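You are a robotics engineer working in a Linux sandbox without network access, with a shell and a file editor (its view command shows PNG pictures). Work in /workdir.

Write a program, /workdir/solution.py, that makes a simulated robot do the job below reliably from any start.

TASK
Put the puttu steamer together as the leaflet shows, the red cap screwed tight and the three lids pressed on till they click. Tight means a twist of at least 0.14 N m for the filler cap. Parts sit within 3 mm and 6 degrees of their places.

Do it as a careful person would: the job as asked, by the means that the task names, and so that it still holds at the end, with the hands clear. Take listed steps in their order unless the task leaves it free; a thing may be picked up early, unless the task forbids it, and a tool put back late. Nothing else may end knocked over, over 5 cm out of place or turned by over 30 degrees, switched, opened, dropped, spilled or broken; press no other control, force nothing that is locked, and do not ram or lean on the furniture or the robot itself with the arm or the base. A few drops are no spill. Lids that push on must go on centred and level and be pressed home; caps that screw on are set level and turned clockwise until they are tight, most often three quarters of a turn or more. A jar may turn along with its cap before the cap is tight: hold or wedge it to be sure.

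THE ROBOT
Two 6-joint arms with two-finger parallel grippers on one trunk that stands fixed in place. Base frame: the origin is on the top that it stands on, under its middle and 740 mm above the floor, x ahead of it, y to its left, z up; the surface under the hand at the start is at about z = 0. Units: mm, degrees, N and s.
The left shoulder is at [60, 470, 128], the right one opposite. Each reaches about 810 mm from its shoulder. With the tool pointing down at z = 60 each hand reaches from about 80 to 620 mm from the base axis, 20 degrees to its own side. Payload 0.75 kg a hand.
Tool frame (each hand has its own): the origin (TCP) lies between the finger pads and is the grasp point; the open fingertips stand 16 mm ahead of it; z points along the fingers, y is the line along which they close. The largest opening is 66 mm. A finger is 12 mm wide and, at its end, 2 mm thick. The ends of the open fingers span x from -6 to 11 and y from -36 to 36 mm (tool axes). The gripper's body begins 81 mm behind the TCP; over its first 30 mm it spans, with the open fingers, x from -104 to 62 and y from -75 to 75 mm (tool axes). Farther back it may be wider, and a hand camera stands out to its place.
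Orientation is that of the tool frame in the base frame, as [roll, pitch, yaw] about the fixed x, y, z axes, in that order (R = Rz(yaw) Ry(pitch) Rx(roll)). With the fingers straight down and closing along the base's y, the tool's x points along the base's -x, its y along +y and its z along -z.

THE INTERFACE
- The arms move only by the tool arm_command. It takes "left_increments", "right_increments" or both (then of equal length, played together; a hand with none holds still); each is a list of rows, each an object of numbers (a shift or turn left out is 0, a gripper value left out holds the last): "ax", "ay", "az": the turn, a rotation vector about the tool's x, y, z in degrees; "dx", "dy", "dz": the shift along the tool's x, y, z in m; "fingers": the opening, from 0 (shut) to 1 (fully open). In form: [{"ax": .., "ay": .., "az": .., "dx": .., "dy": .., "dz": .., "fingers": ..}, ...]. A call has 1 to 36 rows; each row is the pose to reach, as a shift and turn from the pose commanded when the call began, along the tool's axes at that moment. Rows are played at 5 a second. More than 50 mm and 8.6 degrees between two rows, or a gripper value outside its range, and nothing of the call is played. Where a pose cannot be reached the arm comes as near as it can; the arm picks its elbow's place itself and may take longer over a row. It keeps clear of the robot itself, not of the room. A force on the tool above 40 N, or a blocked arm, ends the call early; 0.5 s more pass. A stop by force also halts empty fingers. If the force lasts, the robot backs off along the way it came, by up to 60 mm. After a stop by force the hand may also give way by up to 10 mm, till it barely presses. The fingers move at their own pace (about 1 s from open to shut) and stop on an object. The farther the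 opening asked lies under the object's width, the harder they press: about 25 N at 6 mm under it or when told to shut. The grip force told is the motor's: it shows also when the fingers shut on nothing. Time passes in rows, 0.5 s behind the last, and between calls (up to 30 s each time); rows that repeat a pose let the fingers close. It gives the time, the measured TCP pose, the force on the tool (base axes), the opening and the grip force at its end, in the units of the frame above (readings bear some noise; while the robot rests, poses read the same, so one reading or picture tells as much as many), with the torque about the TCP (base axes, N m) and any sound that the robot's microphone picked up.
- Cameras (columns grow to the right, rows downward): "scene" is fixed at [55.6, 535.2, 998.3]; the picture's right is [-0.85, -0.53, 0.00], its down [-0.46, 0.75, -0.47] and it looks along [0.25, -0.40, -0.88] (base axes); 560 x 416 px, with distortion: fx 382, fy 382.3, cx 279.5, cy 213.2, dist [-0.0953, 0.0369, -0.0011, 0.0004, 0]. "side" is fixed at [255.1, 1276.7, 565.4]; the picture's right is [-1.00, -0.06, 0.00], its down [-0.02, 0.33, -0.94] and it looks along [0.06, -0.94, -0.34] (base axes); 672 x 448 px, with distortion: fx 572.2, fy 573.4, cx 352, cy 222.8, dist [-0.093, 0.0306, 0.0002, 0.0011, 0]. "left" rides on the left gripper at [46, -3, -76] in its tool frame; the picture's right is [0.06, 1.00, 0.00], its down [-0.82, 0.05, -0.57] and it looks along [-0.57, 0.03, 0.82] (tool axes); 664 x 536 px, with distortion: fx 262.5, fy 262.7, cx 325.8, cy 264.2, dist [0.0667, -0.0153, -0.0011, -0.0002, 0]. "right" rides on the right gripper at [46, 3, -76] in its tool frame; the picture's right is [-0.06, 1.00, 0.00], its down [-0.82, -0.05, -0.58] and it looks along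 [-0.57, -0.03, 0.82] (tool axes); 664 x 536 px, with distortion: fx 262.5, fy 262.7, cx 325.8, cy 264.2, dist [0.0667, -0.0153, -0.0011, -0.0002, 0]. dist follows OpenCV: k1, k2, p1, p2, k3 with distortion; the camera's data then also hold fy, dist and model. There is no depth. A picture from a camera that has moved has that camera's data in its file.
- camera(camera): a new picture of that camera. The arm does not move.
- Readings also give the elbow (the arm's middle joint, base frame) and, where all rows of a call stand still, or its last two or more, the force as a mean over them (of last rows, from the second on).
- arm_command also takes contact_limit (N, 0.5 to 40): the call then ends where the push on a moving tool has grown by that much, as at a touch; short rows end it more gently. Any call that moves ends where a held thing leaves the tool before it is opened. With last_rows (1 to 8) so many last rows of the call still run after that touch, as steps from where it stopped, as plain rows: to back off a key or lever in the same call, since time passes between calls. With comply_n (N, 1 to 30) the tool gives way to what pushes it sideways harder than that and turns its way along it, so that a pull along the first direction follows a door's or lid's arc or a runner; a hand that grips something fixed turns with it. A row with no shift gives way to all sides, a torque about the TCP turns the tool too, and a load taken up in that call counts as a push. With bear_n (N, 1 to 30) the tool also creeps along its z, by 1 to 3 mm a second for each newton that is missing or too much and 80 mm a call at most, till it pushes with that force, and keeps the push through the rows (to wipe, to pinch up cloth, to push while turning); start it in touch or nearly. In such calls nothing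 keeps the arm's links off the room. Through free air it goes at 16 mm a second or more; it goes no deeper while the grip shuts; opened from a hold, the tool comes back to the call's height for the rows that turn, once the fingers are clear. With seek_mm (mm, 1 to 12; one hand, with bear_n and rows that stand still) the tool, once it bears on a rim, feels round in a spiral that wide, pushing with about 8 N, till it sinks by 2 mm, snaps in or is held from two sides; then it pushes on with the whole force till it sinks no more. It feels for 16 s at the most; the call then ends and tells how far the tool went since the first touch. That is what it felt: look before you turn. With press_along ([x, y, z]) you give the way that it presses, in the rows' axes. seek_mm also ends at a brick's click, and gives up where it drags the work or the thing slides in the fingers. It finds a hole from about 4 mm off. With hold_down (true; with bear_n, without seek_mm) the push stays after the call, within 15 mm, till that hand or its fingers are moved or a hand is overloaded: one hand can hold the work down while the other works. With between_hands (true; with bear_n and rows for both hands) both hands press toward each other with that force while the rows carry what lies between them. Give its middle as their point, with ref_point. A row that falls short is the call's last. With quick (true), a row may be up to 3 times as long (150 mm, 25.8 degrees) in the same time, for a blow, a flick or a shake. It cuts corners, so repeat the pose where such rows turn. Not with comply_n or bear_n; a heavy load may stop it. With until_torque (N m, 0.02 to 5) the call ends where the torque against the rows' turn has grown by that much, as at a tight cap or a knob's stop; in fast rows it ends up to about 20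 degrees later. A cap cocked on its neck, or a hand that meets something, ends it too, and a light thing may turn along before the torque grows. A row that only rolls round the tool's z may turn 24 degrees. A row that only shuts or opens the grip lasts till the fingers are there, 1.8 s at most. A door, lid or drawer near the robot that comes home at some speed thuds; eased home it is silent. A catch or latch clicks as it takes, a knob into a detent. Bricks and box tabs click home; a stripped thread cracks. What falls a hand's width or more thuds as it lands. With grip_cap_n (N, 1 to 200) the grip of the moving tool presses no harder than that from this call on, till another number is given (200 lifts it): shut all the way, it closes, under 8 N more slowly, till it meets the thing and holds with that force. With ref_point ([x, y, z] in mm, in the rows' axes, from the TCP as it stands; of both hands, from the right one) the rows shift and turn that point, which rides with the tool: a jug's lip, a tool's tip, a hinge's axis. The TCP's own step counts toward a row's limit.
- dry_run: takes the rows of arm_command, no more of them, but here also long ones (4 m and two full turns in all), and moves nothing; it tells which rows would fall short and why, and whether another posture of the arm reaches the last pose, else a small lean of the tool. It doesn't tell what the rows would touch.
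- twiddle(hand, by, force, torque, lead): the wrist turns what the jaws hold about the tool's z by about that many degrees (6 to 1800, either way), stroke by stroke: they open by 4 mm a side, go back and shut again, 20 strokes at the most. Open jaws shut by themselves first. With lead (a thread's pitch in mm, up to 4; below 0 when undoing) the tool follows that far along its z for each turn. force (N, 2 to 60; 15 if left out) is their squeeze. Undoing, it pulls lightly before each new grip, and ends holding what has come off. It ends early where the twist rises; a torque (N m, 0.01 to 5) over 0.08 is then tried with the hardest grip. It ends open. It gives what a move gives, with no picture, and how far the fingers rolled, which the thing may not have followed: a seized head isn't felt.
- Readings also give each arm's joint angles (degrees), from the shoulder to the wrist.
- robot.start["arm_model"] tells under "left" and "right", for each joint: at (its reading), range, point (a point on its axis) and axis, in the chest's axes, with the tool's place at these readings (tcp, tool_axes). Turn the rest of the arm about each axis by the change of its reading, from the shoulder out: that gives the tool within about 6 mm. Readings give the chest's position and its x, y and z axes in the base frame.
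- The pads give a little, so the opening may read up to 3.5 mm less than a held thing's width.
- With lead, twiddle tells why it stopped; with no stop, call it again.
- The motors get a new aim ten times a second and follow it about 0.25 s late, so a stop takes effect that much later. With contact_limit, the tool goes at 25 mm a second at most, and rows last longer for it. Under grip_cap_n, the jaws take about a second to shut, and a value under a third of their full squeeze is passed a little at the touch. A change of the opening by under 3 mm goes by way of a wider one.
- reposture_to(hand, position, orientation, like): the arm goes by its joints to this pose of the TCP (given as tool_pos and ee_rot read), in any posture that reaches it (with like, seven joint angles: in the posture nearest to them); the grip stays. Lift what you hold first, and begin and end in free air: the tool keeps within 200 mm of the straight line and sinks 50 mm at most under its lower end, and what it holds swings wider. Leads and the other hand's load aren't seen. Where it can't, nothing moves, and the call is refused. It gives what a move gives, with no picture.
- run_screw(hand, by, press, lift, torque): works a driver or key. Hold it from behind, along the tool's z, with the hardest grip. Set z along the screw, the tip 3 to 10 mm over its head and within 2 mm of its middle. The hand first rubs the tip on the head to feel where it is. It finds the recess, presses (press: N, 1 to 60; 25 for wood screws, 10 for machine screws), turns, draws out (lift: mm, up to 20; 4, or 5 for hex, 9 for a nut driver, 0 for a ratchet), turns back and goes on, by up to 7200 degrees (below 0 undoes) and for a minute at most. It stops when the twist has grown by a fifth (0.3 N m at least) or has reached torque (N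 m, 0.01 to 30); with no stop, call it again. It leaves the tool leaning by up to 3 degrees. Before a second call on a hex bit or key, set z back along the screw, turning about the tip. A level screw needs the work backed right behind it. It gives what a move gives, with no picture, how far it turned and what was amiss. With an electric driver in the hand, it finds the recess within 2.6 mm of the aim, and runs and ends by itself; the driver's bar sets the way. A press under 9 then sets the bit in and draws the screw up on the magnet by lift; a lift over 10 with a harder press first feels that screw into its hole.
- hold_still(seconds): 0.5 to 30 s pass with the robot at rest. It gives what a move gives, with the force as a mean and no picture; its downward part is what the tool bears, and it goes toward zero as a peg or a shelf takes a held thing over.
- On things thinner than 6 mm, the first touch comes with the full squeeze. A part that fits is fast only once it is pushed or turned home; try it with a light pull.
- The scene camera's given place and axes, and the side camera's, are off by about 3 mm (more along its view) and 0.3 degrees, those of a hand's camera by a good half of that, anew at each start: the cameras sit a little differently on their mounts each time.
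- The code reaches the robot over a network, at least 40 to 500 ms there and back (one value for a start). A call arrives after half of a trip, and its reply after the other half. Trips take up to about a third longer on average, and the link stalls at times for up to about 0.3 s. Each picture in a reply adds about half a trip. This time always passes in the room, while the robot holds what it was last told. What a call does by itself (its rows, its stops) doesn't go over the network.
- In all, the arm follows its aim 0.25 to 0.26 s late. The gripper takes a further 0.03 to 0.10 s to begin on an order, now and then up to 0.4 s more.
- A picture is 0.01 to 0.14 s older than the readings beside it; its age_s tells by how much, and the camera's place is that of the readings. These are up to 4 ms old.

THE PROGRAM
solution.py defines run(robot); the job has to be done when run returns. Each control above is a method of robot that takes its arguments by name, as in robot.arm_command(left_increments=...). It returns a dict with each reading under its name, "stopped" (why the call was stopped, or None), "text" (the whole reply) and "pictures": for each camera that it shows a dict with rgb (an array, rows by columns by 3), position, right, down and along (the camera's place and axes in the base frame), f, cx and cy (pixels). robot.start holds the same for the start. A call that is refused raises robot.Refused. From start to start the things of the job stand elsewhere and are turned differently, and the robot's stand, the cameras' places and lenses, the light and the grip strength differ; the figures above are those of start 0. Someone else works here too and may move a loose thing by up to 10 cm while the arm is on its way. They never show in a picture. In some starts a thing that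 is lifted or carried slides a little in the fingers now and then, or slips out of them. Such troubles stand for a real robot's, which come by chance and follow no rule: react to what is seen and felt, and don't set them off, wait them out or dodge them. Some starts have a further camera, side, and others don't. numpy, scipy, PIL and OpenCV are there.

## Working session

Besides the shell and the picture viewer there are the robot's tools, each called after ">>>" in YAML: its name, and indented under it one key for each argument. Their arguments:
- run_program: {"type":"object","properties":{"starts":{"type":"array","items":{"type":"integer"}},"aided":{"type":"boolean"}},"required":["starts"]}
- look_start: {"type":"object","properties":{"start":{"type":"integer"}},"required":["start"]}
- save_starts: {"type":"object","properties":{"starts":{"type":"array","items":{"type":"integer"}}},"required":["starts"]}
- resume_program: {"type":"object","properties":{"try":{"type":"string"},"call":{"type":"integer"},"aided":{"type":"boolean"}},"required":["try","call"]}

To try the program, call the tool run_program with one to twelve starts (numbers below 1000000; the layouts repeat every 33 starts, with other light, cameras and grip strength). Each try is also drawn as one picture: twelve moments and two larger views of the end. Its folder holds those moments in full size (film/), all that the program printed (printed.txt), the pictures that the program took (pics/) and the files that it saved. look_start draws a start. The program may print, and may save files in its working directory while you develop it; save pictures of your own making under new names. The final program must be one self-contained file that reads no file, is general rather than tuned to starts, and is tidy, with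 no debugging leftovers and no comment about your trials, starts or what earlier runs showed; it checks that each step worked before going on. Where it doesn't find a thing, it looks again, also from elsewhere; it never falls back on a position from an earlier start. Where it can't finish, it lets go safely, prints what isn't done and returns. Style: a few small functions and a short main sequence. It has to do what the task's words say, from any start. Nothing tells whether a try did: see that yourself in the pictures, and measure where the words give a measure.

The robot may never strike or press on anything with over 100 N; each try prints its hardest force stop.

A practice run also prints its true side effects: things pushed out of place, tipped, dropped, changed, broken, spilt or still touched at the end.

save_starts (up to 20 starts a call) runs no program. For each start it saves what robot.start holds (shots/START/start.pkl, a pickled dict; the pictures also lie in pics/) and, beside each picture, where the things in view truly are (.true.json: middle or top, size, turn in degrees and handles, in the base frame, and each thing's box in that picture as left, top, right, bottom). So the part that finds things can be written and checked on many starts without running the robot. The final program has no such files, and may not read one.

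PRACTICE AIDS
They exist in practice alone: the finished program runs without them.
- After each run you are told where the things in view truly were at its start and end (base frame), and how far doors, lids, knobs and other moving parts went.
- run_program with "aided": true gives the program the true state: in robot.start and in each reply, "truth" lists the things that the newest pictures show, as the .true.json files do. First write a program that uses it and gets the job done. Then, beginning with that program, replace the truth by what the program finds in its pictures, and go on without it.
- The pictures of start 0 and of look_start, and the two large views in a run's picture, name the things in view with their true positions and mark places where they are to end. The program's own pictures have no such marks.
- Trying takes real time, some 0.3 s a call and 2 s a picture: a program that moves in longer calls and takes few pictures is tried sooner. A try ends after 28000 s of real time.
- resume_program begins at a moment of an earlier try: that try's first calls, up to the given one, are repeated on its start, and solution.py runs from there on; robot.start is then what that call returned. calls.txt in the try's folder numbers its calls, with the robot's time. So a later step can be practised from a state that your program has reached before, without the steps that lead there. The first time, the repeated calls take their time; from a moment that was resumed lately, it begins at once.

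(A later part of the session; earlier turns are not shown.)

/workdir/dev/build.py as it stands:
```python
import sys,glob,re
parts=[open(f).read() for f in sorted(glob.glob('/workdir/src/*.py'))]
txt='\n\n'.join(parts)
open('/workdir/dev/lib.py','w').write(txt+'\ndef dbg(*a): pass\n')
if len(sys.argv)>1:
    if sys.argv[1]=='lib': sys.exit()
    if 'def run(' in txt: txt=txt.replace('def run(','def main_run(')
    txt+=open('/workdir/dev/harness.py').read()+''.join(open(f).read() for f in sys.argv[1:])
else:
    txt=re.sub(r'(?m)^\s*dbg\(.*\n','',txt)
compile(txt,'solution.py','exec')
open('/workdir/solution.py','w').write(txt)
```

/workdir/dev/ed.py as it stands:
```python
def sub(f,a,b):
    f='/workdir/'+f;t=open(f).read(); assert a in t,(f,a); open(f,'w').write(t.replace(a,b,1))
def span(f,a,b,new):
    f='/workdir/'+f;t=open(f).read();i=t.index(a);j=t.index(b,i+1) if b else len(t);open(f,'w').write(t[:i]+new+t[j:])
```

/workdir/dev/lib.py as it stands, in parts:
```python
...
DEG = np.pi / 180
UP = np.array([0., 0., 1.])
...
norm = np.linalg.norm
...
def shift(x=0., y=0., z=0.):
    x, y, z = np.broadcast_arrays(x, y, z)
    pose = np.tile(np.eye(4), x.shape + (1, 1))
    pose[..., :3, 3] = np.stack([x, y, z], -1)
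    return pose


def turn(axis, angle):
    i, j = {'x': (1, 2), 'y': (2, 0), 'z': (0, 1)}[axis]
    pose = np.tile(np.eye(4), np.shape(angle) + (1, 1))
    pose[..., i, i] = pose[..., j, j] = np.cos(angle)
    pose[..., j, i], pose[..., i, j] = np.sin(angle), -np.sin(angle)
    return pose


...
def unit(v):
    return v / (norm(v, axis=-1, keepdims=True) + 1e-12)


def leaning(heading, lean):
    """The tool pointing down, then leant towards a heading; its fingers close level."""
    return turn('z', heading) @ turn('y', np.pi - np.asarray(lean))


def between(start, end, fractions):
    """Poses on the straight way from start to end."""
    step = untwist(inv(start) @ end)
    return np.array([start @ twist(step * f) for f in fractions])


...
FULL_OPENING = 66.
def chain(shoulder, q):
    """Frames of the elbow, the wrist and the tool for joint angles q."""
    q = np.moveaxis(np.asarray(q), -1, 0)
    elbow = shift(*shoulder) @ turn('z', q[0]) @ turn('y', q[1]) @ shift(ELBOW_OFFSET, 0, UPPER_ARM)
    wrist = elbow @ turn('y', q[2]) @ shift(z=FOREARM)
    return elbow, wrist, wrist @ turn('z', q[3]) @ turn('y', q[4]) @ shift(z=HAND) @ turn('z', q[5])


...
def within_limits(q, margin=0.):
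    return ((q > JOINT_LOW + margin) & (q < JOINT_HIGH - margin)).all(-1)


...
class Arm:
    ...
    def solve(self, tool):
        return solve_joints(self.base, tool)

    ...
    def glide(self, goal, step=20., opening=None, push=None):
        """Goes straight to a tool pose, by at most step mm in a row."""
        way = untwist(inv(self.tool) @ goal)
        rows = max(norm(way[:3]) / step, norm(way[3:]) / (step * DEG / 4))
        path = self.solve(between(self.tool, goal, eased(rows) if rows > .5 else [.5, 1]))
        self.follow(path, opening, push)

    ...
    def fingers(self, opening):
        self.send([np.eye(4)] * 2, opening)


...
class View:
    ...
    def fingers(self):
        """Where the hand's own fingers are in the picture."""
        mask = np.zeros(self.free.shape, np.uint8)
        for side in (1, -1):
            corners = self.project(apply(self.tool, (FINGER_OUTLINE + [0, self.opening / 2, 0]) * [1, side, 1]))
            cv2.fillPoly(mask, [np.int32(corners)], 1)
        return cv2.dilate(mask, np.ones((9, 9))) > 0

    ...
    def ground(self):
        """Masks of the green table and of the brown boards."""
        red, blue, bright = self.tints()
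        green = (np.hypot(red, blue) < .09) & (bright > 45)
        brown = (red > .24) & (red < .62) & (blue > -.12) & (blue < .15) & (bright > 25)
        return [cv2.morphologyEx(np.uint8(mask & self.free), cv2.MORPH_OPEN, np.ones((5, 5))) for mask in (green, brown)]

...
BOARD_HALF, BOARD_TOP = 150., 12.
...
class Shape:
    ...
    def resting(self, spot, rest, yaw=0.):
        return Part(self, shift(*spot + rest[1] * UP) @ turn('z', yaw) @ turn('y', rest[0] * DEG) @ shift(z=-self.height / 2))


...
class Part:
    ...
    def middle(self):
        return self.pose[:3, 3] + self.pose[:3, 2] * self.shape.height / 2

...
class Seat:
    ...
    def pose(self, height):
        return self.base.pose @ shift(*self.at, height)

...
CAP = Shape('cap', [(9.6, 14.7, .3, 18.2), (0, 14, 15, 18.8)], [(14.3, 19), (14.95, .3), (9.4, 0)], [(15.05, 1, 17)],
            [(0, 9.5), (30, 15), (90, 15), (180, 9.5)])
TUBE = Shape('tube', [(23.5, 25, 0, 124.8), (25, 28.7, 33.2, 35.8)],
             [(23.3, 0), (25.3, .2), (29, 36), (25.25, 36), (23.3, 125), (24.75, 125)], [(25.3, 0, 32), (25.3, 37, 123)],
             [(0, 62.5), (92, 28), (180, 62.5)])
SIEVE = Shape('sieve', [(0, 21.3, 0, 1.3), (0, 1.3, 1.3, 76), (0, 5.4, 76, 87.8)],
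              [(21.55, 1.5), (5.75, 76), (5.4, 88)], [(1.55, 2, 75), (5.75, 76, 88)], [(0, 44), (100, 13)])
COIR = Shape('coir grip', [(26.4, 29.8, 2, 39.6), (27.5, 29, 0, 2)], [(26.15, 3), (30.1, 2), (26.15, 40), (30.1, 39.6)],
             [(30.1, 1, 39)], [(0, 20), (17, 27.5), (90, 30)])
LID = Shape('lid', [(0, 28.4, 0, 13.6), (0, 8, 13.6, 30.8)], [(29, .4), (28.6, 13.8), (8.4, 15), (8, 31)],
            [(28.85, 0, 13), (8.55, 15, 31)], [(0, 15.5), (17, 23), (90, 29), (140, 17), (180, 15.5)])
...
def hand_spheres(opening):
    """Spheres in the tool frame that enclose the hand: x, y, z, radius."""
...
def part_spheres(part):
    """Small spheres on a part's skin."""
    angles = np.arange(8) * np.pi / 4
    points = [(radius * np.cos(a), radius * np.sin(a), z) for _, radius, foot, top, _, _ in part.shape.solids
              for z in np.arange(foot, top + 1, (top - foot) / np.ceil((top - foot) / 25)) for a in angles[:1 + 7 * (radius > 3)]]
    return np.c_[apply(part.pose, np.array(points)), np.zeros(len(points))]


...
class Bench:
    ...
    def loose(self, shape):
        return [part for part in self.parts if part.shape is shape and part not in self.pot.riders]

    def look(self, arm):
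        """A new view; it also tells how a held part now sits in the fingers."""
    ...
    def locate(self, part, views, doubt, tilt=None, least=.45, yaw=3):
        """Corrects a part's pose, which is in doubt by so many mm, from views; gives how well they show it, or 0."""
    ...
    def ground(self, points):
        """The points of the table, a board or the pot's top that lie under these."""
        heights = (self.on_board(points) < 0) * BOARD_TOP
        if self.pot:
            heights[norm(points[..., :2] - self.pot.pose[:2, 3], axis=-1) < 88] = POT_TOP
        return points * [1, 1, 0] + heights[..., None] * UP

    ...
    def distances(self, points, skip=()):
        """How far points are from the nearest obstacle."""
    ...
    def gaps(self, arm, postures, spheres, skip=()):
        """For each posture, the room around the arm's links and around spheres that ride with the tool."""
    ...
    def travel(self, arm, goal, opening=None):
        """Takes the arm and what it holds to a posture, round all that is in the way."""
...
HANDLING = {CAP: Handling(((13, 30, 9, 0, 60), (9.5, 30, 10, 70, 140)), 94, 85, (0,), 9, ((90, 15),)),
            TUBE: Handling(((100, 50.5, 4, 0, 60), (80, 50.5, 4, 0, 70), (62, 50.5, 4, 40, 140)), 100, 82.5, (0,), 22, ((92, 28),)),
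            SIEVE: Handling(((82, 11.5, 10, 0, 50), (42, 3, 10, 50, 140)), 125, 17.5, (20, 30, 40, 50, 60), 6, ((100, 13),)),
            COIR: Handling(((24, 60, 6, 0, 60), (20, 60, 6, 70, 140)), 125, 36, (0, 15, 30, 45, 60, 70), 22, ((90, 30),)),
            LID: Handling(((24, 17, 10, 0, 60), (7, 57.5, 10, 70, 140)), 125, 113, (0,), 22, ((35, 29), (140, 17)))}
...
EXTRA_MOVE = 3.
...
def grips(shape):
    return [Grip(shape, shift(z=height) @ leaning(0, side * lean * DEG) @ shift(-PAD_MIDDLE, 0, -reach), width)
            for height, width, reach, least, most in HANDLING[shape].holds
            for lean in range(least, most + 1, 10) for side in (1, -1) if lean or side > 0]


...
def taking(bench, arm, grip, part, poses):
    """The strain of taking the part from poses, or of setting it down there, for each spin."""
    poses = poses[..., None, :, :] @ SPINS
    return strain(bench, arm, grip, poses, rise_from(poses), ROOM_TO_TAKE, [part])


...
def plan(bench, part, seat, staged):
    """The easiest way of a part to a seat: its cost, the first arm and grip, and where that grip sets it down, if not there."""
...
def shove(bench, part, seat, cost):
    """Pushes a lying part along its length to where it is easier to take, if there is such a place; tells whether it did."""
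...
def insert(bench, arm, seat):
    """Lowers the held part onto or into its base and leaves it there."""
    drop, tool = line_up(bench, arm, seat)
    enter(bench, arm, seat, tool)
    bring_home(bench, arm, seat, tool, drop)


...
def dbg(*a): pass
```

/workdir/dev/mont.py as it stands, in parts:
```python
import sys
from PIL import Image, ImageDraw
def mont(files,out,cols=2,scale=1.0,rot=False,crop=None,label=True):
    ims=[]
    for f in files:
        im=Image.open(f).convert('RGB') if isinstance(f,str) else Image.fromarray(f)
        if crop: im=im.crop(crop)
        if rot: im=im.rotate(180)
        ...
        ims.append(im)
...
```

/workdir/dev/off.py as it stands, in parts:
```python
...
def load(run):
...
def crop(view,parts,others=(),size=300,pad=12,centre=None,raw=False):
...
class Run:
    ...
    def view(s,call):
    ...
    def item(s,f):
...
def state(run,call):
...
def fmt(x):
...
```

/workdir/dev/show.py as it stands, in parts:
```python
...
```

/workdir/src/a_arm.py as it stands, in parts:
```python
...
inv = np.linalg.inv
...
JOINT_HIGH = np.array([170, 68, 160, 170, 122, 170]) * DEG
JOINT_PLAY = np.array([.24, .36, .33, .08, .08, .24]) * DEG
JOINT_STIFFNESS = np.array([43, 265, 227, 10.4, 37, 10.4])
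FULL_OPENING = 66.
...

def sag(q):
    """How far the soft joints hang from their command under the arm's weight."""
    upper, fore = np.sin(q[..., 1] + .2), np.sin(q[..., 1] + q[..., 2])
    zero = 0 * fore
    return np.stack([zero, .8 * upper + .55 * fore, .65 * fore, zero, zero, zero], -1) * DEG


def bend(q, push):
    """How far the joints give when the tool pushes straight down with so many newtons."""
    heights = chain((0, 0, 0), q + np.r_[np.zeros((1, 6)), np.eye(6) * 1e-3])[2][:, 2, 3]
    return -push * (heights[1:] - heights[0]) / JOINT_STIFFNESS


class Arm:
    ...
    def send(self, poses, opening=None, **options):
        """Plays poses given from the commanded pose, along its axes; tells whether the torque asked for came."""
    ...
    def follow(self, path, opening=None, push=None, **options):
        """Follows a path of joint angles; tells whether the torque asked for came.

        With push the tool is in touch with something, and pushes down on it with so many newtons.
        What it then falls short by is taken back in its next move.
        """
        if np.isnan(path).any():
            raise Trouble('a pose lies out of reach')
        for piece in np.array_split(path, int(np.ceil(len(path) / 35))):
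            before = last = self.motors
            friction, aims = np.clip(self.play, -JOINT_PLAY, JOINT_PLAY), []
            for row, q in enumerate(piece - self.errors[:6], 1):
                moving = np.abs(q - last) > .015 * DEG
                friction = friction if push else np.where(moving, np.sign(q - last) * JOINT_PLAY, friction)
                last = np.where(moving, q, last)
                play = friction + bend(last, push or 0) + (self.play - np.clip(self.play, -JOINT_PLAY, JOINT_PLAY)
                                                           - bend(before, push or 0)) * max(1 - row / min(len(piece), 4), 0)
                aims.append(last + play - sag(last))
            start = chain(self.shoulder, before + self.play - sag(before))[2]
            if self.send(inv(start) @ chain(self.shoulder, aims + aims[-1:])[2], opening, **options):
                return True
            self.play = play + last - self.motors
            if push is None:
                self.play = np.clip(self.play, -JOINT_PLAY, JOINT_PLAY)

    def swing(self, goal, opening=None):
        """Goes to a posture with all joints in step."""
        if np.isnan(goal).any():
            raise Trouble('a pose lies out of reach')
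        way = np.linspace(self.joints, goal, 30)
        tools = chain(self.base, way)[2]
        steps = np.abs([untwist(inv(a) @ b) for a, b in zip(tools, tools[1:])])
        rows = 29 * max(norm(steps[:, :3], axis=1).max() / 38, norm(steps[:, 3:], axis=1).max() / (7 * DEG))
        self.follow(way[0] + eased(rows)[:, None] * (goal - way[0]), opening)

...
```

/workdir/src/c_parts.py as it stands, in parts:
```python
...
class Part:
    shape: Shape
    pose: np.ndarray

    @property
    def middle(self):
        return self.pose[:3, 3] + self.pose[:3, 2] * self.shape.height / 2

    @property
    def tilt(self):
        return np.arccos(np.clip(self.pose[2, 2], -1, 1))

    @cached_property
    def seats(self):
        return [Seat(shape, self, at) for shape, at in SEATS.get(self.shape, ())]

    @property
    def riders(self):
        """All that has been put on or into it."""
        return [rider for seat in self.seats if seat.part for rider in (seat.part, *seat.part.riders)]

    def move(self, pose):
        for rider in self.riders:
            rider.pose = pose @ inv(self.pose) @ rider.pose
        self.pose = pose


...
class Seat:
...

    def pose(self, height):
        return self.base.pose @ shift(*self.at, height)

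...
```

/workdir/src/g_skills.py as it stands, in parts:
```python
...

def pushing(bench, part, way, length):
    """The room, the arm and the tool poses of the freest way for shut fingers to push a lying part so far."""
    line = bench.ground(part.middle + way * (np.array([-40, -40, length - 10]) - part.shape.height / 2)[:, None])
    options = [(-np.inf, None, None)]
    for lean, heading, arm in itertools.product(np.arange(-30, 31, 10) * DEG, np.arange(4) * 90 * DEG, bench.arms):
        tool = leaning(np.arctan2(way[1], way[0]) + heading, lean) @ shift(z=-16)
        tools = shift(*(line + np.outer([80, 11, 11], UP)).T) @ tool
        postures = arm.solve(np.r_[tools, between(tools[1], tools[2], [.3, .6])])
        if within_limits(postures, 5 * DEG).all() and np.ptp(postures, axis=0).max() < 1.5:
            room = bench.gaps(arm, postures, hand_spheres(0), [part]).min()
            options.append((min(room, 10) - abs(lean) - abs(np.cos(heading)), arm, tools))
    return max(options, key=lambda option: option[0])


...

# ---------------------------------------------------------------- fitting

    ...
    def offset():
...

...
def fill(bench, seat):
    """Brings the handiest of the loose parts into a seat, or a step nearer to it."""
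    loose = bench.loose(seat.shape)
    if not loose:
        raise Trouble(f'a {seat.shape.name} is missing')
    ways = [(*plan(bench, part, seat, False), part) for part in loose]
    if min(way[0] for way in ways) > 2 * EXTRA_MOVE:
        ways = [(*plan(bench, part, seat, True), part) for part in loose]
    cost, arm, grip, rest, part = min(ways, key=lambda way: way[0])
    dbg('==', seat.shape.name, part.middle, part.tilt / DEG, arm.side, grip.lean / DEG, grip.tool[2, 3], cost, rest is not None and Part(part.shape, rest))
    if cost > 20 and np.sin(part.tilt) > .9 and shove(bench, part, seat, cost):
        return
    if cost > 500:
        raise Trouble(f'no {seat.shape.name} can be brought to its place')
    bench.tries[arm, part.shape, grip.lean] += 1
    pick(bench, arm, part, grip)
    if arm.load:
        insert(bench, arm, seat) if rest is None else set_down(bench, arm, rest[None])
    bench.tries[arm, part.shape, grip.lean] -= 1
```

```bash
cd /workdir/dev; cat > fr4.py <<'E'
from off import *
R=pickle.load(open('fr3.pkl','rb'))
# pad into arrays: runs x calls x rows
R=[r for r in R if not any(np.isnan(Q).any() for Q in r['Q'])][::2]
N=max(len(r['Q']) for r in R);n=len(R)
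Q=np.zeros((n,N,12,6));q=np.zeros((n,N,6));ok=np.zeros((n,N),bool);T=np.zeros((n,N))
for i,r in enumerate(R):
    m=len(r['Q'])
    for k,x in enumerate(r['Q']): Q[i,k]=x[np.round(np.linspace(0,len(x)-1,12)).astype(int)];T[i,k]=len(x)
    q[i,:m]=r['q'];ok[i,:m]=r['free'];Q[i,m:]=Q[i,m-1,-1];q[i,m:]=q[i,m-1]
P=chain((0,0,0),q)[2][...,:3,3];d=np.r_['1',np.zeros((n,1)),norm(np.diff(P,axis=1),axis=-1)]
okp=np.r_['1',np.zeros((n,1),bool),ok[:,:-1]]
small=ok&okp&(d<30)&(d>0);large=ok&(d>=30);small[:,:3]=large[:,:3]=False
def model(x):
    def sg(q):
        u,f=np.sin(q[...,1]+.2),np.sin(q[...,1]+q[...,2]);h=np.sin(q[...,1]+q[...,2]+q[...,4])
        z=0*u;return np.stack([z,x[8]*u+x[9]*f+x[11]*h,x[10]*f+x[12]*h,z,x[13]*h,z],-1)*DEG
    def F(q): return x[:6]*DEG+np.abs(sg(q))*[0,x[6],x[7],0,0,0]
    A=Q+sg(Q);FF=F(Q);p=np.zeros((n,6));out=np.zeros((n,N,6))
    for k in range(1,N):
        a0=A[:,k-1,-1];pp=p
        for j in range(12): pp=np.clip(pp+A[:,k,j]-a0,-FF[:,k,j],FF[:,k,j]);a0=A[:,k,j]
        pred=q[:,k-1]+(a0-A[:,k-1,-1])-(pp-p);out[:,k]=pred
        p=np.clip(pp+(pred-q[:,k]),-FF[:,k,-1]*x[14],FF[:,k,-1]*x[14])
    return out
def rep(x):
    o=model(x);E=chain((0,0,0),o)[2][...,:3,3]-P
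    for nm,m in(('small',small),('large',large)): print(nm,m.sum(),'lat',np.percentile(norm(E[m][:,:2],axis=1),[50,90,97]),'z',np.percentile(np.abs(E[m][:,2]),[50,90,97]),'q',np.percentile(np.abs(o-q)[m]/DEG,75,0))
x0=np.array([.24,.36,.33,.08,.08,.24,0,0,.8,.55,.65,0,0,0,1.]);rep(x0)
w=np.where(small,1,.5)[small|large][:,None]
x=least_squares(lambda x:np.r_[(((model(np.r_[x,1])-q)[small|large]/DEG)*w).ravel(),(x-x0[:14])*.1],x0[:14],loss='soft_l1',f_scale=.15,diff_step=None,x_scale=1,max_nfev=15).x
print(x);rep(np.r_[x,1]);rep(np.r_[x,1.3])
E
time python3 fr4.py
```

```text
small 1154 lat [1.   2.28 3.12] z [0.9  3.72 6.37] q [0.14 0.28 0.39 0.18 0.3  0.24]
large 1789 lat [1.73 3.38 4.32] z [1.7  5.39 8.38] q [0.24 0.54 0.52 0.27 0.38 0.35]
[0.33 0.24 0.11 0.16 0.12 0.35 0.48 1.39 1.09 0.47 0.28 0.18 0.03 0.31]
small 1154 lat [0.84 1.93 2.64] z [0.74 2.69 4.14] q [0.12 0.2  0.35 0.18 0.29 0.22]
large 1789 lat [1.26 2.52 3.56] z [0.99 3.63 6.28] q [0.2  0.29 0.47 0.25 0.34 0.32]
small 1154 lat [0.82 1.86 2.46] z [0.81 2.59 4.01] q [0.11 0.19 0.33 0.17 0.29 0.21]
large 1789 lat [1.26 2.52 3.31] z [1.11 3.93 6.42] q [0.18 0.28 0.45 0.25 0.33 0.3 ]
real	0m9.058s
user	0m10.272s
sys	0m0.328s
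```

```bash
cd /workdir/dev; sed -i '/^x0=/,$d' fr4.py; cat >> fr4.py <<'E'
x0=np.array([.24,.36,.33,.08,.08,.24,0,0,.8,.55,.65,0,0,0,1.])
w=np.where(small,1,.5)[small|large][:,None]
def full(y):
    x=x0.copy();x[:7]=y[:7];x[8:11]=y[7:10];return x
y0=np.r_[x0[:7],x0[8:11]]
y=least_squares(lambda y:np.r_[(((model(full(y))-q)[small|large]/DEG)*w).ravel(),(y-y0)*.1],y0,loss='soft_l1',f_scale=.15,max_nfev=15).x
print(y);rep(full(y))
print('small only');y=least_squares(lambda y:np.r_[(((model(full(y))-q)[small]/DEG)).ravel(),(y-y0)*.3],y0,loss='soft_l1',f_scale=.15,max_nfev=15).x
print(y);rep(full(y))
for y in([.3,.2,.45,.14,.1,.3,.5,1,.55,.65],[.3,.18,.42,.12,.1,.3,.45,1,.55,.65]): print(y);rep(full(np.array(y)))
E
python3 fr4.py
```

```text
[0.33 0.2  0.48 0.16 0.13 0.35 0.48 1.1  0.64 0.12]
small 1154 lat [0.86 1.93 2.64] z [0.75 2.71 4.15] q [0.12 0.2  0.35 0.18 0.3  0.22]
large 1789 lat [1.27 2.56 3.5 ] z [1.12 3.91 6.51] q [0.2  0.3  0.48 0.25 0.36 0.32]
small only
[ 0.33  0.26  0.47  0.15  0.09  0.35  0.39  1.39  0.56 -0.24]
small 1154 lat [0.85 1.95 2.62] z [0.76 2.73 4.25] q [0.12 0.2  0.35 0.18 0.3  0.22]
large 1789 lat [1.36 2.67 3.56] z [1.35 4.2  6.81] q [0.2  0.33 0.48 0.25 0.37 0.32]
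[0.3, 0.2, 0.45, 0.14, 0.1, 0.3, 0.5, 1, 0.55, 0.65]
small 1154 lat [0.88 2.04 2.68] z [0.79 2.71 4.08] q [0.12 0.21 0.36 0.18 0.3  0.22]
large 1789 lat [1.3  2.63 3.51] z [1.06 3.57 6.03] q [0.2  0.31 0.48 0.25 0.37 0.33]
[0.3, 0.18, 0.42, 0.12, 0.1, 0.3, 0.45, 1, 0.55, 0.65]
small 1154 lat [0.89 2.01 2.68] z [0.78 2.86 4.21] q [0.12 0.22 0.36 0.18 0.3  0.22]
large 1789 lat [1.35 2.65 3.53] z [1.09 3.49 5.9 ] q [0.2  0.34 0.48 0.25 0.37 0.33]
```

```bash
cd /workdir; python3 - <<'E'
import sys;sys.path.insert(0,'/workdir/dev')
from ed import *
sub('src/a_arm.py',"JOINT_PLAY = np.array([.24, .36, .33, .08, .08, .24]) * DEG\n","")
span('src/a_arm.py',"def sag(q):","def bend(",'''def sag(q):
    """How far the soft joints hang from their command under the arm's weight."""
    upper, fore = np.sin(q[1] + .2), np.sin(q[1] + q[2])
    return np.array([0, upper + .55 * fore, .65 * fore, 0, 0, 0]) * DEG


def backlash(q):
    """How far friction lets the joints trail their command; the shoulder's grows with its load."""
    return np.array([.3, .2, .45, .14, .1, .3]) * DEG + np.abs(sag(q)) * [0, .5, 0, 0, 0, 0]


''')
span('src/a_arm.py',"            before = last = self.motors\n","    def swing(",'''            before = last = self.motors
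            trailing, aims = np.clip(self.play / backlash(before), -1, 1), []
            surplus = self.play - trailing * backlash(before) - bend(before, push or 0)
            for row, q in enumerate(piece - self.errors[:6], 1):
                moving = np.abs(q - last) > .015 * DEG
                trailing = trailing if push else np.where(moving, np.sign(q - last), trailing)
                last = np.where(moving, q, last)
                play = trailing * backlash(last) + bend(last, push or 0) + surplus * max(1 - row / min(len(piece), 4), 0)
                aims.append(last + play - sag(last))
            start = chain(self.shoulder, before + self.play - sag(before))[2]
            if self.send(inv(start) @ chain(self.shoulder, aims + aims[-1:])[2], opening, **options):
                return True
            self.play = play + last - self.motors
            if push is None:
                self.play = np.clip(self.play, -backlash(last), backlash(last))

''')
E
cat dev/ed.py; sed -n '/^def sag/,/^def bend/p;/def follow/,/def swing/p' src/a_arm.py; cd dev; python3 show.py 018_start50 2 560 675fr 677fr; grep -n "camera" ../runs/018_start50/calls.txt | awk -F'[: ]' '$2>640 && $2<683 {printf "%s ",$2}'
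```

```text
def sub(f,a,b):
    f='/workdir/'+f;t=open(f).read(); assert a in t,(f,a); open(f,'w').write(t.replace(a,b,1))
def span(f,a,b,new):
    f='/workdir/'+f;t=open(f).read();i=t.index(a);j=t.index(b,i+1) if b else len(t);open(f,'w').write(t[:i]+new+t[j:])
def sag(q):
    """How far the soft joints hang from their command under the arm's weight."""
    upper, fore = np.sin(q[1] + .2), np.sin(q[1] + q[2])
    return np.array([0, upper + .55 * fore, .65 * fore, 0, 0, 0]) * DEG


def backlash(q):
    """How far friction lets the joints trail their command; the shoulder's grows with its load."""
    return np.array([.3, .2, .45, .14, .1, .3]) * DEG + np.abs(sag(q)) * [0, .5, 0, 0, 0, 0]


def bend(q, push):
    def follow(self, path, opening=None, push=None, **options):
        """Follows a path of joint angles; tells whether the torque asked for came.

        With push the tool is in touch with something, and pushes down on it with so many newtons.
        What it then falls short by is taken back in its next move.
        """
        if np.isnan(path).any():
            raise Trouble('a pose lies out of reach')
        for piece in np.array_split(path, int(np.ceil(len(path) / 35))):
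            before = last = self.motors
            trailing, aims = np.clip(self.play / backlash(before), -1, 1), []
            surplus = self.play - trailing * backlash(before) - bend(before, push or 0)
            for row, q in enumerate(piece - self.errors[:6], 1):
                moving = np.abs(q - last) > .015 * DEG
                trailing = trailing if push else np.where(moving, np.sign(q - last), trailing)
                last = np.where(moving, q, last)
                play = trailing * backlash(last) + bend(last, push or 0) + surplus * max(1 - row / min(len(piece), 4), 0)
                aims.append(last + play - sag(last))
            start = chain(self.shoulder, before + self.play - sag(before))[2]
            if self.send(inv(start) @ chain(self.shoulder, aims + aims[-1:])[2], opening, **options):
                return True
            self.play = play + last - self.motors
            if push is None:
                self.play = np.clip(self.play, -backlash(last), backlash(last))

    def swing(self, goal, opening=None):
641 644 646 652 655 658 663 665 669 671 675 682 Traceback (most recent call last):
  File "/workdir/dev/show.py", line 8, in <module>
    v=r.view(c);im=(255*(v.rgb/255.)**.8).astype(np.uint8)
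  File "/workdir/dev/off.py", line 76, in view
    n,k,r=s.calls[call];a=s.arms[k['camera']]
                                 ~^^^^^^^^^^
KeyError: 'camera'
```

```bash
cd /workdir/dev; python3 build.py lib; python3 - <<'E'
from off import *
r=Run('018_start50');ims=[]
b=state('018_start50',682)
print([fmt(p) for p in b.parts],b.boards,b.leaflet)
c=b.loose(COIR)[0];print(c.pose)
V=sorted([k for k in r.files if 593<k<682],key=lambda k:norm((r.view(k).pose[:3,3]-c.middle)[:2]))[:2]
for k in V:
    v=r.view(k);ims.append(crop(v,[c],[],450,pad=90,raw=True))
mont(ims,'/workdir/view/a.png',2)
E
```

```text
['pot@[418.  56.  51.] t0', 'cap@[418.  56.  95.] t0', 'tube@[468.  54. 145.] t0', 'sieve@[467.  54. 140.] t1', 'coir grip@[470.  53. 140.] t1', 'tube@[393. 102. 146.] t0', 'sieve@[392. 102. 145.] t0', 'tube@[389.  13. 146.] t0', 'sieve@[389.  15. 146.] t0', 'lid@[ 421. -249.   28.] t0', 'lid@[ 372. -427.   16.] t0', 'lid@[ 265. -380.   27.] t0', 'coir grip@[367. 173.  28.] t93', 'coir grip@[391.  12. 138.] t0'] [[ 377.18 -246.02    1.58   -4.97]
 [ 355.55  345.65    1.58   -5.07]] (np.float64(547.0), np.float64(73.0), np.float64(218.0))
[[  0.03   0.74  -0.67 380.43]
 [  0.04  -0.67  -0.74 187.67]
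 [ -1.    -0.    -0.05  29.36]
 [  0.     0.     0.     1.  ]]
```

View /workdir/view/a.png

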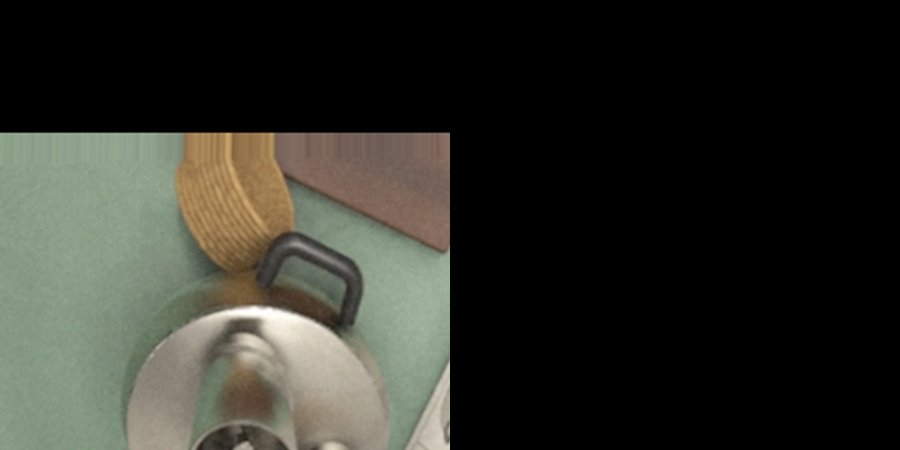

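```bash
cd /workdir; cat > dev/t8.py <<'E'
# coverage of parts that roll until they touch something
from off import *
lib.dbg=lambda *a:None
g=np.random.default_rng(int(sys.argv[1]));lib.plan=lambda b,p,s,st:(take(b,p),)
def take(b,p): return min(taking(b,a,gr,p,p.pose).min() for a in b.arms for gr in grips(p.shape) if abs(gr.lean)<p.tilt+75*DEG)
class Done(Exception): pass
def tr(*a): raise Done
b=state(*[('017_start49',291),('018_start50',682)][int(sys.argv[1])]);b.travel=tr
for sh,rest in [(CAP,2),(TUBE,1),(SIEVE,1),(COIR,2),(LID,2),(LID,3),(LID,0)]:
    n=0;bad=[];shv=0;t=time.time()
    while n<24:
        side=1 if sh in(TUBE,COIR) else -1
        xy=np.array([g.uniform(150,520),side*g.uniform(50,450)]);a=g.uniform(0,7);yaw=a+90*DEG if sh in(CAP,TUBE,COIR) or rest==2 else g.uniform(0,7)
        p=None
        for d in range(0,260,3):
            at=np.array([[*(xy+d*np.array([np.cos(a),np.sin(a)])),0]]);s=sh.resting(b.ground(at)[0],sh.rests[rest],yaw)
            if s.middle[2]>80 or b.distances(part_spheres(s)[:,:3]+3*UP).min()<0 or p and s.middle[2]>p.middle[2]+3: break
            p=s
        else: continue
        if p is None or d<6 or p.middle[0]<0 or p.middle[1]>b.left-30: continue
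        n+=1;b.parts.append(p);c=take(b,p)
        if c>20:
            try:
                if np.sin(p.tilt)>.9 or len(sys.argv)>2: shove(b,p,None,c)
                if c>500: bad.append(tuple(int(x) for x in p.middle[:2]))
            except Done: shv+=1
        b.parts.remove(p)
    print(sh.name,sh.rests[rest][0],'shoved',shv,'bad',len(bad),bad[:7],'%.0fs'%(time.time()-t),flush=True)
E
cd dev; (python3 t8.py 0 > /tmp/t8_0 2>&1 & python3 t8.py 1 > /tmp/t8_1 2>&1; wait); cat /tmp/t8_0 /tmp/t8_1; grep -hE "^[0-9]+ [0-9]+s == (cap|tube|sieve|coir|lid)" ../runs/01[56]*/dbg.txt ../runs/020*/dbg.txt | sed -E 's/.*(left|right) //' | awk '{print int($3/4)*4}' | sort -n | uniq -c | tr '\n' ';'
```

```text
cap 90 shoved 0 bad 2 [(177, -418), (355, -88)] 3s
tube 92 shoved 2 bad 0 [] 8s
sieve 100 shoved 0 bad 0 [] 4s
coir grip 90 shoved 0 bad 0 [] 4s
lid 90 shoved 0 bad 0 [] 4s
lid 140 shoved 0 bad 1 [(265, -33)] 3s
lid 0 shoved 0 bad 1 [(453, -74)] 3s
cap 90 shoved 0 bad 3 [(138, -367), (218, -578), (440, -580)] 5s
tube 92 shoved 0 bad 0 [] 7s
sieve 100 shoved 0 bad 0 [] 4s
coir grip 90 shoved 2 bad 0 [] 5s
lid 90 shoved 0 bad 0 [] 5s
lid 140 shoved 0 bad 1 [(151, -377)] 3s
lid 0 shoved 0 bad 0 [] 4s
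    337 0;     51 4;     14 8;
```

```bash
cd /workdir; python3 - <<'E'
import sys;sys.path.insert(0,'/workdir/dev')
from ed import *
span('src/g_skills.py',"def pushing(","# ---------------------------------------------------------------- fitting",'''def pushing(bench, part, step):
    """The ease, the arm and the tool poses of the freest way for shut fingers to push a part by a step."""
    way, options = unit(step), [(-np.inf, None, None)]
    rear = part.middle + way * ((part_spheres(part)[:, :3] - part.middle) @ way).min()
    for gap, lean, heading, arm in itertools.product((14, 35), np.arange(-30, 31, 10) * DEG, np.arange(4) * 90 * DEG, bench.arms):
        line = bench.ground(rear + np.array([-gap * way, -gap * way, step - 10 * way])) + np.outer([80, 9, 9], UP)
        tools = shift(*line.T) @ leaning(np.arctan2(way[1], way[0]) + heading, lean) @ shift(z=-16)
        postures = arm.solve(np.r_[tools, between(tools[1], tools[2], [.3, .6])])
        if within_limits(postures, 5 * DEG).all() and np.ptp(postures, axis=0).max() < 1.5:
            room = min(bench.gaps(arm, postures[:2], hand_spheres(0)).min(), bench.gaps(arm, postures, hand_spheres(0), [part]).min())
            options.append((min(room, 10) - abs(lean) - abs(np.cos(heading)), arm, tools))
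    return max(options, key=lambda option: option[0])


def shove(bench, part, seat, cost):
    """Pushes a part, best along its axis, to where it is easier to take, if there is such a place; tells whether it did."""
    pose, skin, best = part.pose, part_spheres(part)[:, :3], None
    for angle, length in itertools.product(np.arange(12) * 30 * DEG, (35, 55, 80)):
        step = turn('z', np.arctan2(pose[1, 2], pose[0, 2]) + angle)[:3, 0] * length
        effort = EXTRA_MOVE + length / 30 + 15 * abs(np.sin(angle))
        free = bench.distances(np.r_[skin + step / 2, skin + step] + 5 * UP, [part]).min() > -4
        if effort < cost and free and (skin + step)[:, 0].min() > bench.near + 20:
            ease, arm, tools = pushing(bench, part, step)
            part.pose = shift(*step) @ pose
            if ease > 0 and (then := plan(bench, part, seat, True)[0] + effort) < cost:
                cost, best = then, (arm, tools, step)
            part.pose = pose
    dbg('== shove', part, cost, best and best[2])
    if best:
        arm, (above, behind, end), step = best
        bench.travel(arm, arm.solve(above), 0)
        arm.glide(behind, 10)
        arm.glide(end, 4)
        part.pose = shift(*step) @ pose
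        for height in (0, 80):
            arm.glide(shift(*height * UP - 20 * unit(step)) @ end, 10)
        arm.fingers(FULL_OPENING)
        bench.locate(part, [bench.look(arm)], 10)
    return bool(best)


''')
sub('src/g_skills.py',"if cost > 20 and np.sin(part.tilt) > .9 and shove","if cost > 20 and part.middle[2] < BOARD_TOP + 31 and shove")
E
cd dev; python3 build.py lib; (python3 t8.py 0 1 > /tmp/t8_0 2>&1 & python3 t8.py 1 1 > /tmp/t8_1 2>&1; wait); cat /tmp/t8_0 /tmp/t8_1
python3 - <<'E'
from off import *
class Done(Exception): pass
def tr(*a): raise Done
b=state('018_start50',682);b.travel=tr;c=b.loose(COIR)[0];seat=[s for s in b.seats if s.shape is COIR and not s.part][0]
t=time.time()
try: shove(b,c,seat,np.inf)
except Done: pass
print(time.time()-t)
b.parts.remove(c);seat=[s for s in b.seats if s.shape is LID][2]
for yaw in range(0,360,60):
    p=LID.resting(np.array([128,-352.,0]),(140,17),yaw*DEG);b.parts.append(p);cost=plan(b,p,seat,True)[0];print(yaw,cost,end=' ')
    try: shove(b,p,seat,cost)
    except Done: pass
    b.parts.remove(p)
print(time.time()-t)
E
```

```text
cap 90 shoved 2 bad 0 [] 7s
tube 92 shoved 2 bad 0 [] 9s
sieve 100 shoved 0 bad 0 [] 4s
coir grip 90 shoved 0 bad 0 [] 4s
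lid 90 shoved 0 bad 0 [] 4s
lid 140 shoved 1 bad 0 [] 5s
lid 0 shoved 0 bad 1 [(453, -74)] 4s
cap 90 shoved 0 bad 3 [(138, -367), (218, -578), (440, -580)] 9s
tube 92 shoved 0 bad 0 [] 7s
sieve 100 shoved 0 bad 0 [] 4s
coir grip 90 shoved 3 bad 0 [] 9s
lid 90 shoved 0 bad 0 [] 5s
lid 140 shoved 1 bad 0 [] 4s
lid 0 shoved 0 bad 0 [] 3s
== shove coir grip@[367. 173.  28.] t93 inf None
0.6669013500213623
0 17.914554977735463 == shove lid@[ 128. -352.   17.] t140 17.91 None
60 6.94841543872664 == shove lid@[ 128. -352.   17.] t140 6.95 None
120 17.79743255205252 == shove lid@[ 128. -352.   17.] t140 17.80 None
180 inf == shove lid@[ 128. -352.   17.] t140 20.44 [-69.3  40.    0. ]
240 inf == shove lid@[ 128. -352.   17.] t140 32.99 [-69.3  40.    0. ]
300 inf == shove lid@[ 128. -352.   17.] t140 23.83 [ 69.3 -40.    0. ]
239.66759848594666
```

```bash
cd /workdir/dev; python3 - <<'E'
from off import *
b=state('018_start50',682);part=b.loose(COIR)[0];pose=part.pose;skin=part_spheres(part)[:,:3]
print(b.distances(skin+5*UP,[part]).min())
for a in range(0,360,30):
    s=turn('z',np.arctan2(pose[1,2],pose[0,2])+a*DEG)[:3,0]
    print(s[:2],[round(b.distances(skin+s*l+5*UP,[part]).min()) for l in(17,35,55,80)],round(pushing(b,part,s*55)[0],1))
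E
```

```text
-7.303070068359375
[-0.67 -0.74] [-12, -14, -14, -13] -11.4
[-0.21 -0.98] [-20, -29, -29, -29] 4.1
[ 0.31 -0.95] [-24, -29, -28, -28] -0.8
[ 0.74 -0.67] [-23, -28, -28, -28] -4.4
[ 0.98 -0.21] [-17, -24, -27, -24] 5.6
[0.95 0.31] [-8, -6, -7, -8] 2.1
[0.67 0.74] [-2, -8, -8, -9] -16.2
[0.21 0.98] [-4, -8, -9, -9] -2.3
[-0.31  0.95] [-4, -8, -9, -9] -9.8
[-0.74  0.67] [1, -8, -8, -9] -9.0
[-0.98  0.21] [1, 1, 0, -5] -4.0
[-0.95 -0.31] [-3, 3, 3, 3] -0.7
```

```bash
cd /workdir; python3 - <<'E'
import sys;sys.path.insert(0,'/workdir/dev')
from ed import *
sub('src/g_skills.py',"if ease > 0 and","if ease > -2 and")
span('src/c_parts.py',"    @property\n    def home(self):","    def pose(self, height)",'''    @property
    def home(self):
        if not self.part or self.shape in (CAP, LID):
            return self.fast
        if self.shape is SIEVE or any(seat.fast for seat in self.part.seats):
            return True
        low = self.offset(self.part.pose)[2] < HANDLING[self.shape].seat + 5
        return low and (self.shape is COIR or self.part.tilt < 4.5 * DEG)

''')
E
cd dev; python3 build.py lib; awk '$1>=60 && $1<=203' ../runs/018_start54/dbg.txt | grep -v "guess\|spot\|at grip\|lined\|opened\|over\|pots" | awk '$1>103' | cut -c1-130 | head -50
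```

```text
108 265s locate v101 pot@[357.8 -34.4  49.1] t0 0.92 [ 0.3 -0.2 -0.4  0.   0.1  0.1]
108 265s locate v93 lid@[178.5 -49.2  14. ] t0 0.85 [-0.1 -0.8 -1.5 -0.1  0.   0. ]
108 265s locate v93 sieve@[182.8 -44.9  42.9] t3 0.39 [ 0.1 -0.6 -1.1  1.3 -2.6  0. ]
108 265s locate v93 tube@[179.1 -44.4  62. ] t1 0.29 [-2.2  1.3 -0.5  0.4 -0.5  0. ]
108 265s locate v101 lid@[ 195.8 -306.1   22. ] t16 0.74 [ 1.4 -0.4 -1.   1.2  1.1  0. ]
108 265s locate v101 lid@[ 195.8 -306.1   22. ] t16 0.74 [ 0.3  0.9 -1.  -5.8  1.1  0. ]
108 265s locate v101 lid@[ 194.2 -306.    19.5] t0 0.55 [ 0.6  0.4  4.   0.  -0.1  0. ]
108 265s locate v101 sieve@[ 201.7 -307.7   41.9] t2 0.42 [ 1.   0.6 -2.1  2.   0.1  0. ]
108 265s locate v101 lid@[ 201.  -309.2   15.9] t146 0.66 [ 0.9  1.  -1.1  2.2  5.6 -0.1]
108 265s locate v101 lid@[ 201.3 -306.8   15.3] t146 0.58 [-1.3 -0.4 -1.7 -1.3  5.7 -0.5]
108 265s locate v101 lid@[ 194.6 -306.    15.5] t175 0.57 [-2.   0.4  0.   4.4  2.4  0. ]
108 265s locate v101 lid@[ 206.6 -318.5   28.2] t90 0.50 [ 0.3 -0.7 -0.8 -0.1 -0.1 -1.1]
108 265s locate v89 sieve@[ 360.9 -453.6   57.7] t0 0.89 [ 1.2 -1.3  1.7  0.2 -0.2  0. ]
108 265s locate v89 lid@[ 362.7 -460.1   36.2] t26 0.42 [ 0.2  0.2  1.2 -2.3  9.7  0. ]
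108 265s locate v89 lid@[ 362.4 -460.7   36.1] t23 0.41 [-0.5  1.4  1.1 -3.   5.4 -0. ]
108 265s locate v89 lid@[ 363.  -461.8   26.5] t0 0.35 [-1.6  0.6 -1.  -0.   0.   0. ]
108 265s locate v89 sieve@[ 402.5 -528.7   46.3] t1 0.91 [ 0.8  1.6  2.3 -0.2 -0.7  0. ]
108 265s locate v89 lid@[ 412.  -531.9   14.2] t0 0.36 [ 2.4 -0.5 -1.3 -0.  -0.   0. ]
108 265s locate v89 lid@[ 404.2 -533.4   22.5] t24 0.36 [ 0.5  0.9 -0.5 -9.5  2.  -0. ]
108 265s locate v89 lid@[ 405.1 -521.9   25.4] t20 0.37 [-0.6  2.4  2.4 -2.7 -1.3  0. ]
108 265s locate v89 cap@[ 266.7 -138.5   13.9] t26 0.62 [-1.4 -1.  -1.1  0.   5.3 -0. ]
108 265s locate v89 cap@[ 264.7 -139.1   13. ] t20 0.63 [-1.9  0.8 -2.   8.5  4.8 -0. ]
108 265s locate v89 cap@[ 265.9 -137.8   10.1] t0 0.43 [-1.4  1.9  0.6 -0.   0.   0. ]
108 265s locate v89 cap@[ 265.5 -138.2   12.9] t88 0.83 [ 1.2  1.5 -2.1  0.  -2.2 -1.6]
108 265s locate v89 cap@[ 265.9 -138.3   13.5] t92 0.83 [-0.8 -1.  -1.5  0.  -2.4 -2.2]
108 265s locate v89 cap@[ 265.6 -137.7    9.9] t175 0.52 [ 1.3 -1.   0.4 -1.4  4.6  0. ]
108 265s locate v89 sieve@[ 453.1 -297.4   58.7] t1 0.93 [ 0.4 -1.1  2.7  0.5 -0.4  0. ]
108 265s locate v89 lid@[ 449.3 -304.7   28.4] t0 0.34 [ 0.7 -1.3  0.9 -0.   0.   0. ]
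108 265s locate v89 tube@[ 459.  -297.5   74.6] t1 0.21 [ 1.7  0.2  0.1  1.1 -0.1  0. ]
108 265s locate v107 lid@[ 263.6 -414.4   27.1] t0 0.88 [ 1.  -0.  -0.4 -0.  -0.   0. ]
108 265s locate v107 lid@[ 263.7 -414.6   28.3] t2 0.86 [ 0.1 -0.5 -6.7  9.3 12.1  0. ]
108 265s locate v107 lid@[ 263.4 -414.4   30.6] t4 0.80 [ -0.1   2.4  -4.4 -12.8  -3.9  -0. ]
108 265s locate v107 tube@[ 265.6 -421.7   74.9] t2 0.27 [ 0.3 -1.   0.4 -1.2  0.9  0. ]
108 265s locate v101 coir grip@[188.1 148.1  23.9] t15 0.76 [ 0.   0.8 -3.6  0.6  2.5 -0. ]
108 265s locate v101 coir grip@[188.1 148.1  23.8] t15 0.76 [ 0.2  1.1 -3.7 -5.3  0.3 -0. ]
108 265s locate v101 coir grip@[189.6 148.1  19.4] t0 0.53 [ 0.4 -0.1 -0.6  0.  -0.1  0. ]
108 265s locate v80 coir grip@[228.6 318.4  31.4] t0 0.84 [ 0.4 -0.8 -0.6 -0.   0.   0. ]
108 265s locate v80 coir grip@[228.5 318.   32.4] t1 0.84 [-0.5  3.9 -7.1 14.2 -7.3  0. ]
108 265s locate v80 coir grip@[228.7 315.3  35.4] t9 0.64 [-1.   0.6 -4.1  8.1 -2.5  0. ]
108 265s locate v84 coir grip@[339.4 357.9  32.7] t0 0.91 [ 0.2 -0.3  0.7 -0.  -0.1  0. ]
108 265s locate v76 tube@[498.9 397.3  76.1] t1 0.67 [-0.4 -1.   1.6  0.6 -0.7  0. ]
108 265s locate v76 tube@[499.1 397.5  75.8] t179 0.51 [-0.2 -0.8  1.3  0.9 -1.1  0. ]
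108 265s locate v76 tube@[495.8 323.7  39.7] t97 0.29 [ 0.8  0.  -0.3 -4.7  0.8  3.1]
108 265s locate v76 tube@[462.4 395.6  39.8] t94 0.31 [ 0.5  1.2 -0.2 -0.3 -1.8  1.9]
108 265s locate v74 tube@[412.3 157.1  73.5] t1 0.71 [ 0.  -1.2 -1.  -0.6 -0.5  0. ]
108 265s locate v74 tube@[413.3 156.   74.4] t178 0.60 [ 1.  -2.3 -0.1 -1.6 -1.7  0. ]
108 265s locate v74 tube@[406.3 118.6  29.2] t89 0.31 [-1.7  1.1  1.2 -3.1  0.9 -2.8]
108 265s locate v74 tube@[454.6 136.9  42.5] t96 0.37 [-3.1  0.6  2.5  1.8  3.8 -2.1]
108 265s locate v105 tube@[742.6 233.8  63. ] t2 0.21 [0.3 0.5 0.5 0.9 1.2 0. ]
108 265s locate v105 tube@[673.2 222.7  28.6] t95 0.27 [-3.9 -0.6  0.6 -2.6  1.4  1.2]
```

```bash
cd /workdir/dev; awk '$1>108 && $1<=203' ../runs/018_start54/dbg.txt | grep -E "==|locate v[0-9]+ cap|held|entered" | cut -c1-110 | head -32; python3 - <<'E'
from off import *
r=Run('018_start54')
cs=[f['call'] for f in r.fits if f['shape']=='cap' and 108<f['call']<175]
ims=[]
for c in sorted(set(cs))[:12]:
    f=[f for f in r.fits if f['call']==c and f['shape']=='cap'][-1];v,p,o=r.item(f);im=crop(v,[p],o,200,raw=True);cv2.putText(im,'%d %.2f t%.0f'%(c,f['score'],p.tilt/DEG),(3,14),0,.45,(255,255,0));ims.append(im)
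mont(ims,'/workdir/view/a.png',6)
E
```

```text
111 288s locate v111 cap@[ 267.9 -138.3   12.6] t94 0.56 [ 2.4 -0.1 -0.4  0.2  6.5  0.3]
113 290s locate v113 cap@[ 267.4 -138.3   12.9] t95 0.52 [-0.5  0.   0.3  0.   0.6  0.3]
120 302s held v120 cap@[ 267.1 -137.8   55.8] t94 0.54 [-0.2 -0.2 -0.2 -0.  -0.6 -0.2]
123 308s held v123 cap@[ 141.1 -164.2   61.2] t90 0.46 [-0.1 -0.1  0.6  0.  -0.1  0.2]
130 320s locate v130 cap@[ 140.9 -160.6   10.5] t98 0.67 [ 0.2  3.2 -1.9 -8.1 -0.1  0.3]
130 320s == cap [ 140.9 -160.6   10.5] 98.01 right 60.00 19.67 6.44 cap@[ 288.  -227.    21.4] t0
133 328s locate v133 cap@[ 140.4 -164.6    8.1] t91 0.90 [-0.4 -4.  -2.4  7.1  0.1 -0.2]
135 330s locate v135 cap@[ 140.5 -163.7    9.9] t92 0.71 [ 0.1  0.9  1.8 -1.5 -0.   0.2]
141 339s held v141 cap@[ 140.3 -164.4   54. ] t91 0.85 [ 0.4 -0.6 -1.2  0.2 -1.1 -0.2]
144 347s held v144 cap@[ 290.3 -226.5   67.4] t1 0.89 [ 0.1  1.1  0.2 -0.4  0.2  0.6]
151 360s locate v151 cap@[ 292.7 -232.5   20.2] t0 0.82 [ 3.6 -3.4 -4.2  0.7  1.1 -0. ]
151 360s == cap [ 292.7 -232.5   20.2] 0.03 right 10.00 22.30 0.81 False
154 367s locate v154 cap@[ 286.5 -230.2   27.6] t0 0.69 [-6.2  2.3  7.4  0.  -0.   0. ]
156 369s locate v156 cap@[ 286.2 -230.6   28.1] t0 0.68 [-0.3 -0.4  0.5 -0.1 -0.  -0. ]
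163 379s held v163 cap@[ 288.5 -228.6   65.3] t6 0.98 [-2.4 -0.3  6.5  0.3 -6.3 -0.1]
166 384s held v166 cap@[397.8 -33.7 126. ] t2 0.91 [-0.1 -0.   2.8  0.1  1.6 -0. ]
169 388s held v169 cap@[356.4 -32.7 122.9] t1 0.91 [ 0.  -0.   0.1  0.  -0.2 -0. ]
172 395s entered [-0.8  1.3  0.8] [2.1 3.7 9.9]
173 395s held v173 cap@[357.8 -33.9 103.6] t1 0.93 [ 0.  -0.  -0.2  0.   0.2 -0. ]
175 397s held v175 cap@[357.1 -34.3 116.3] t1 0.89 [-0.  -0.   0.2 -0.1 -0.3  0. ]
179 406s entered [-0.6  2.9  0.1] [ 0.9  1.1 12.6]
180 406s held v180 cap@[360.3 -34.3 103.7] t1 0.93 [ 0.1 -0.  -0.3 -0.1  0.5  0. ]
182 408s held v182 cap@[359.2 -34.7 111.6] t1 0.89 [-0.   0.1  0.3  0.2 -0.7 -0. ]
186 416s entered [-0.1 -1.9  0.1] [ 0.1  0.4 14.9]
187 416s held v187 cap@[355.7 -35.  103.6] t3 0.89 [ 0.8 -0.1 -0.8 -0.1 -1.8  0. ]
189 419s held v189 cap@[355.2 -35.9 116. ] t2 0.91 [-0.1  0.   0.2 -0.1 -0.4  0. ]
193 427s entered [-2.1  2.3  0.7] [ 0.6  1.4 13.1]
194 427s held v194 cap@[359.8 -33.1 103.8] t1 0.93 [ 0.2  0.1 -0.3  0.2  0.1 -0. ]
196 429s held v196 cap@[358.5 -34.3 115.5] t1 0.89 [-0.1 -0.   0.2 -0.1 -0.1  0. ]
200 437s entered [-1.1  2.2  0.7] [ 0.1  2.5 14.7]
201 437s held v201 cap@[359.8 -33.8 103.9] t1 0.82 [ 0.  -0.1 -0.1 -0.   0.1  0. ]
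203 439s held v203 cap@[359.7 -35.  115.2] t1 0.91 [-0.   0.1  0.1  0.1 -0.1 -0. ]
```

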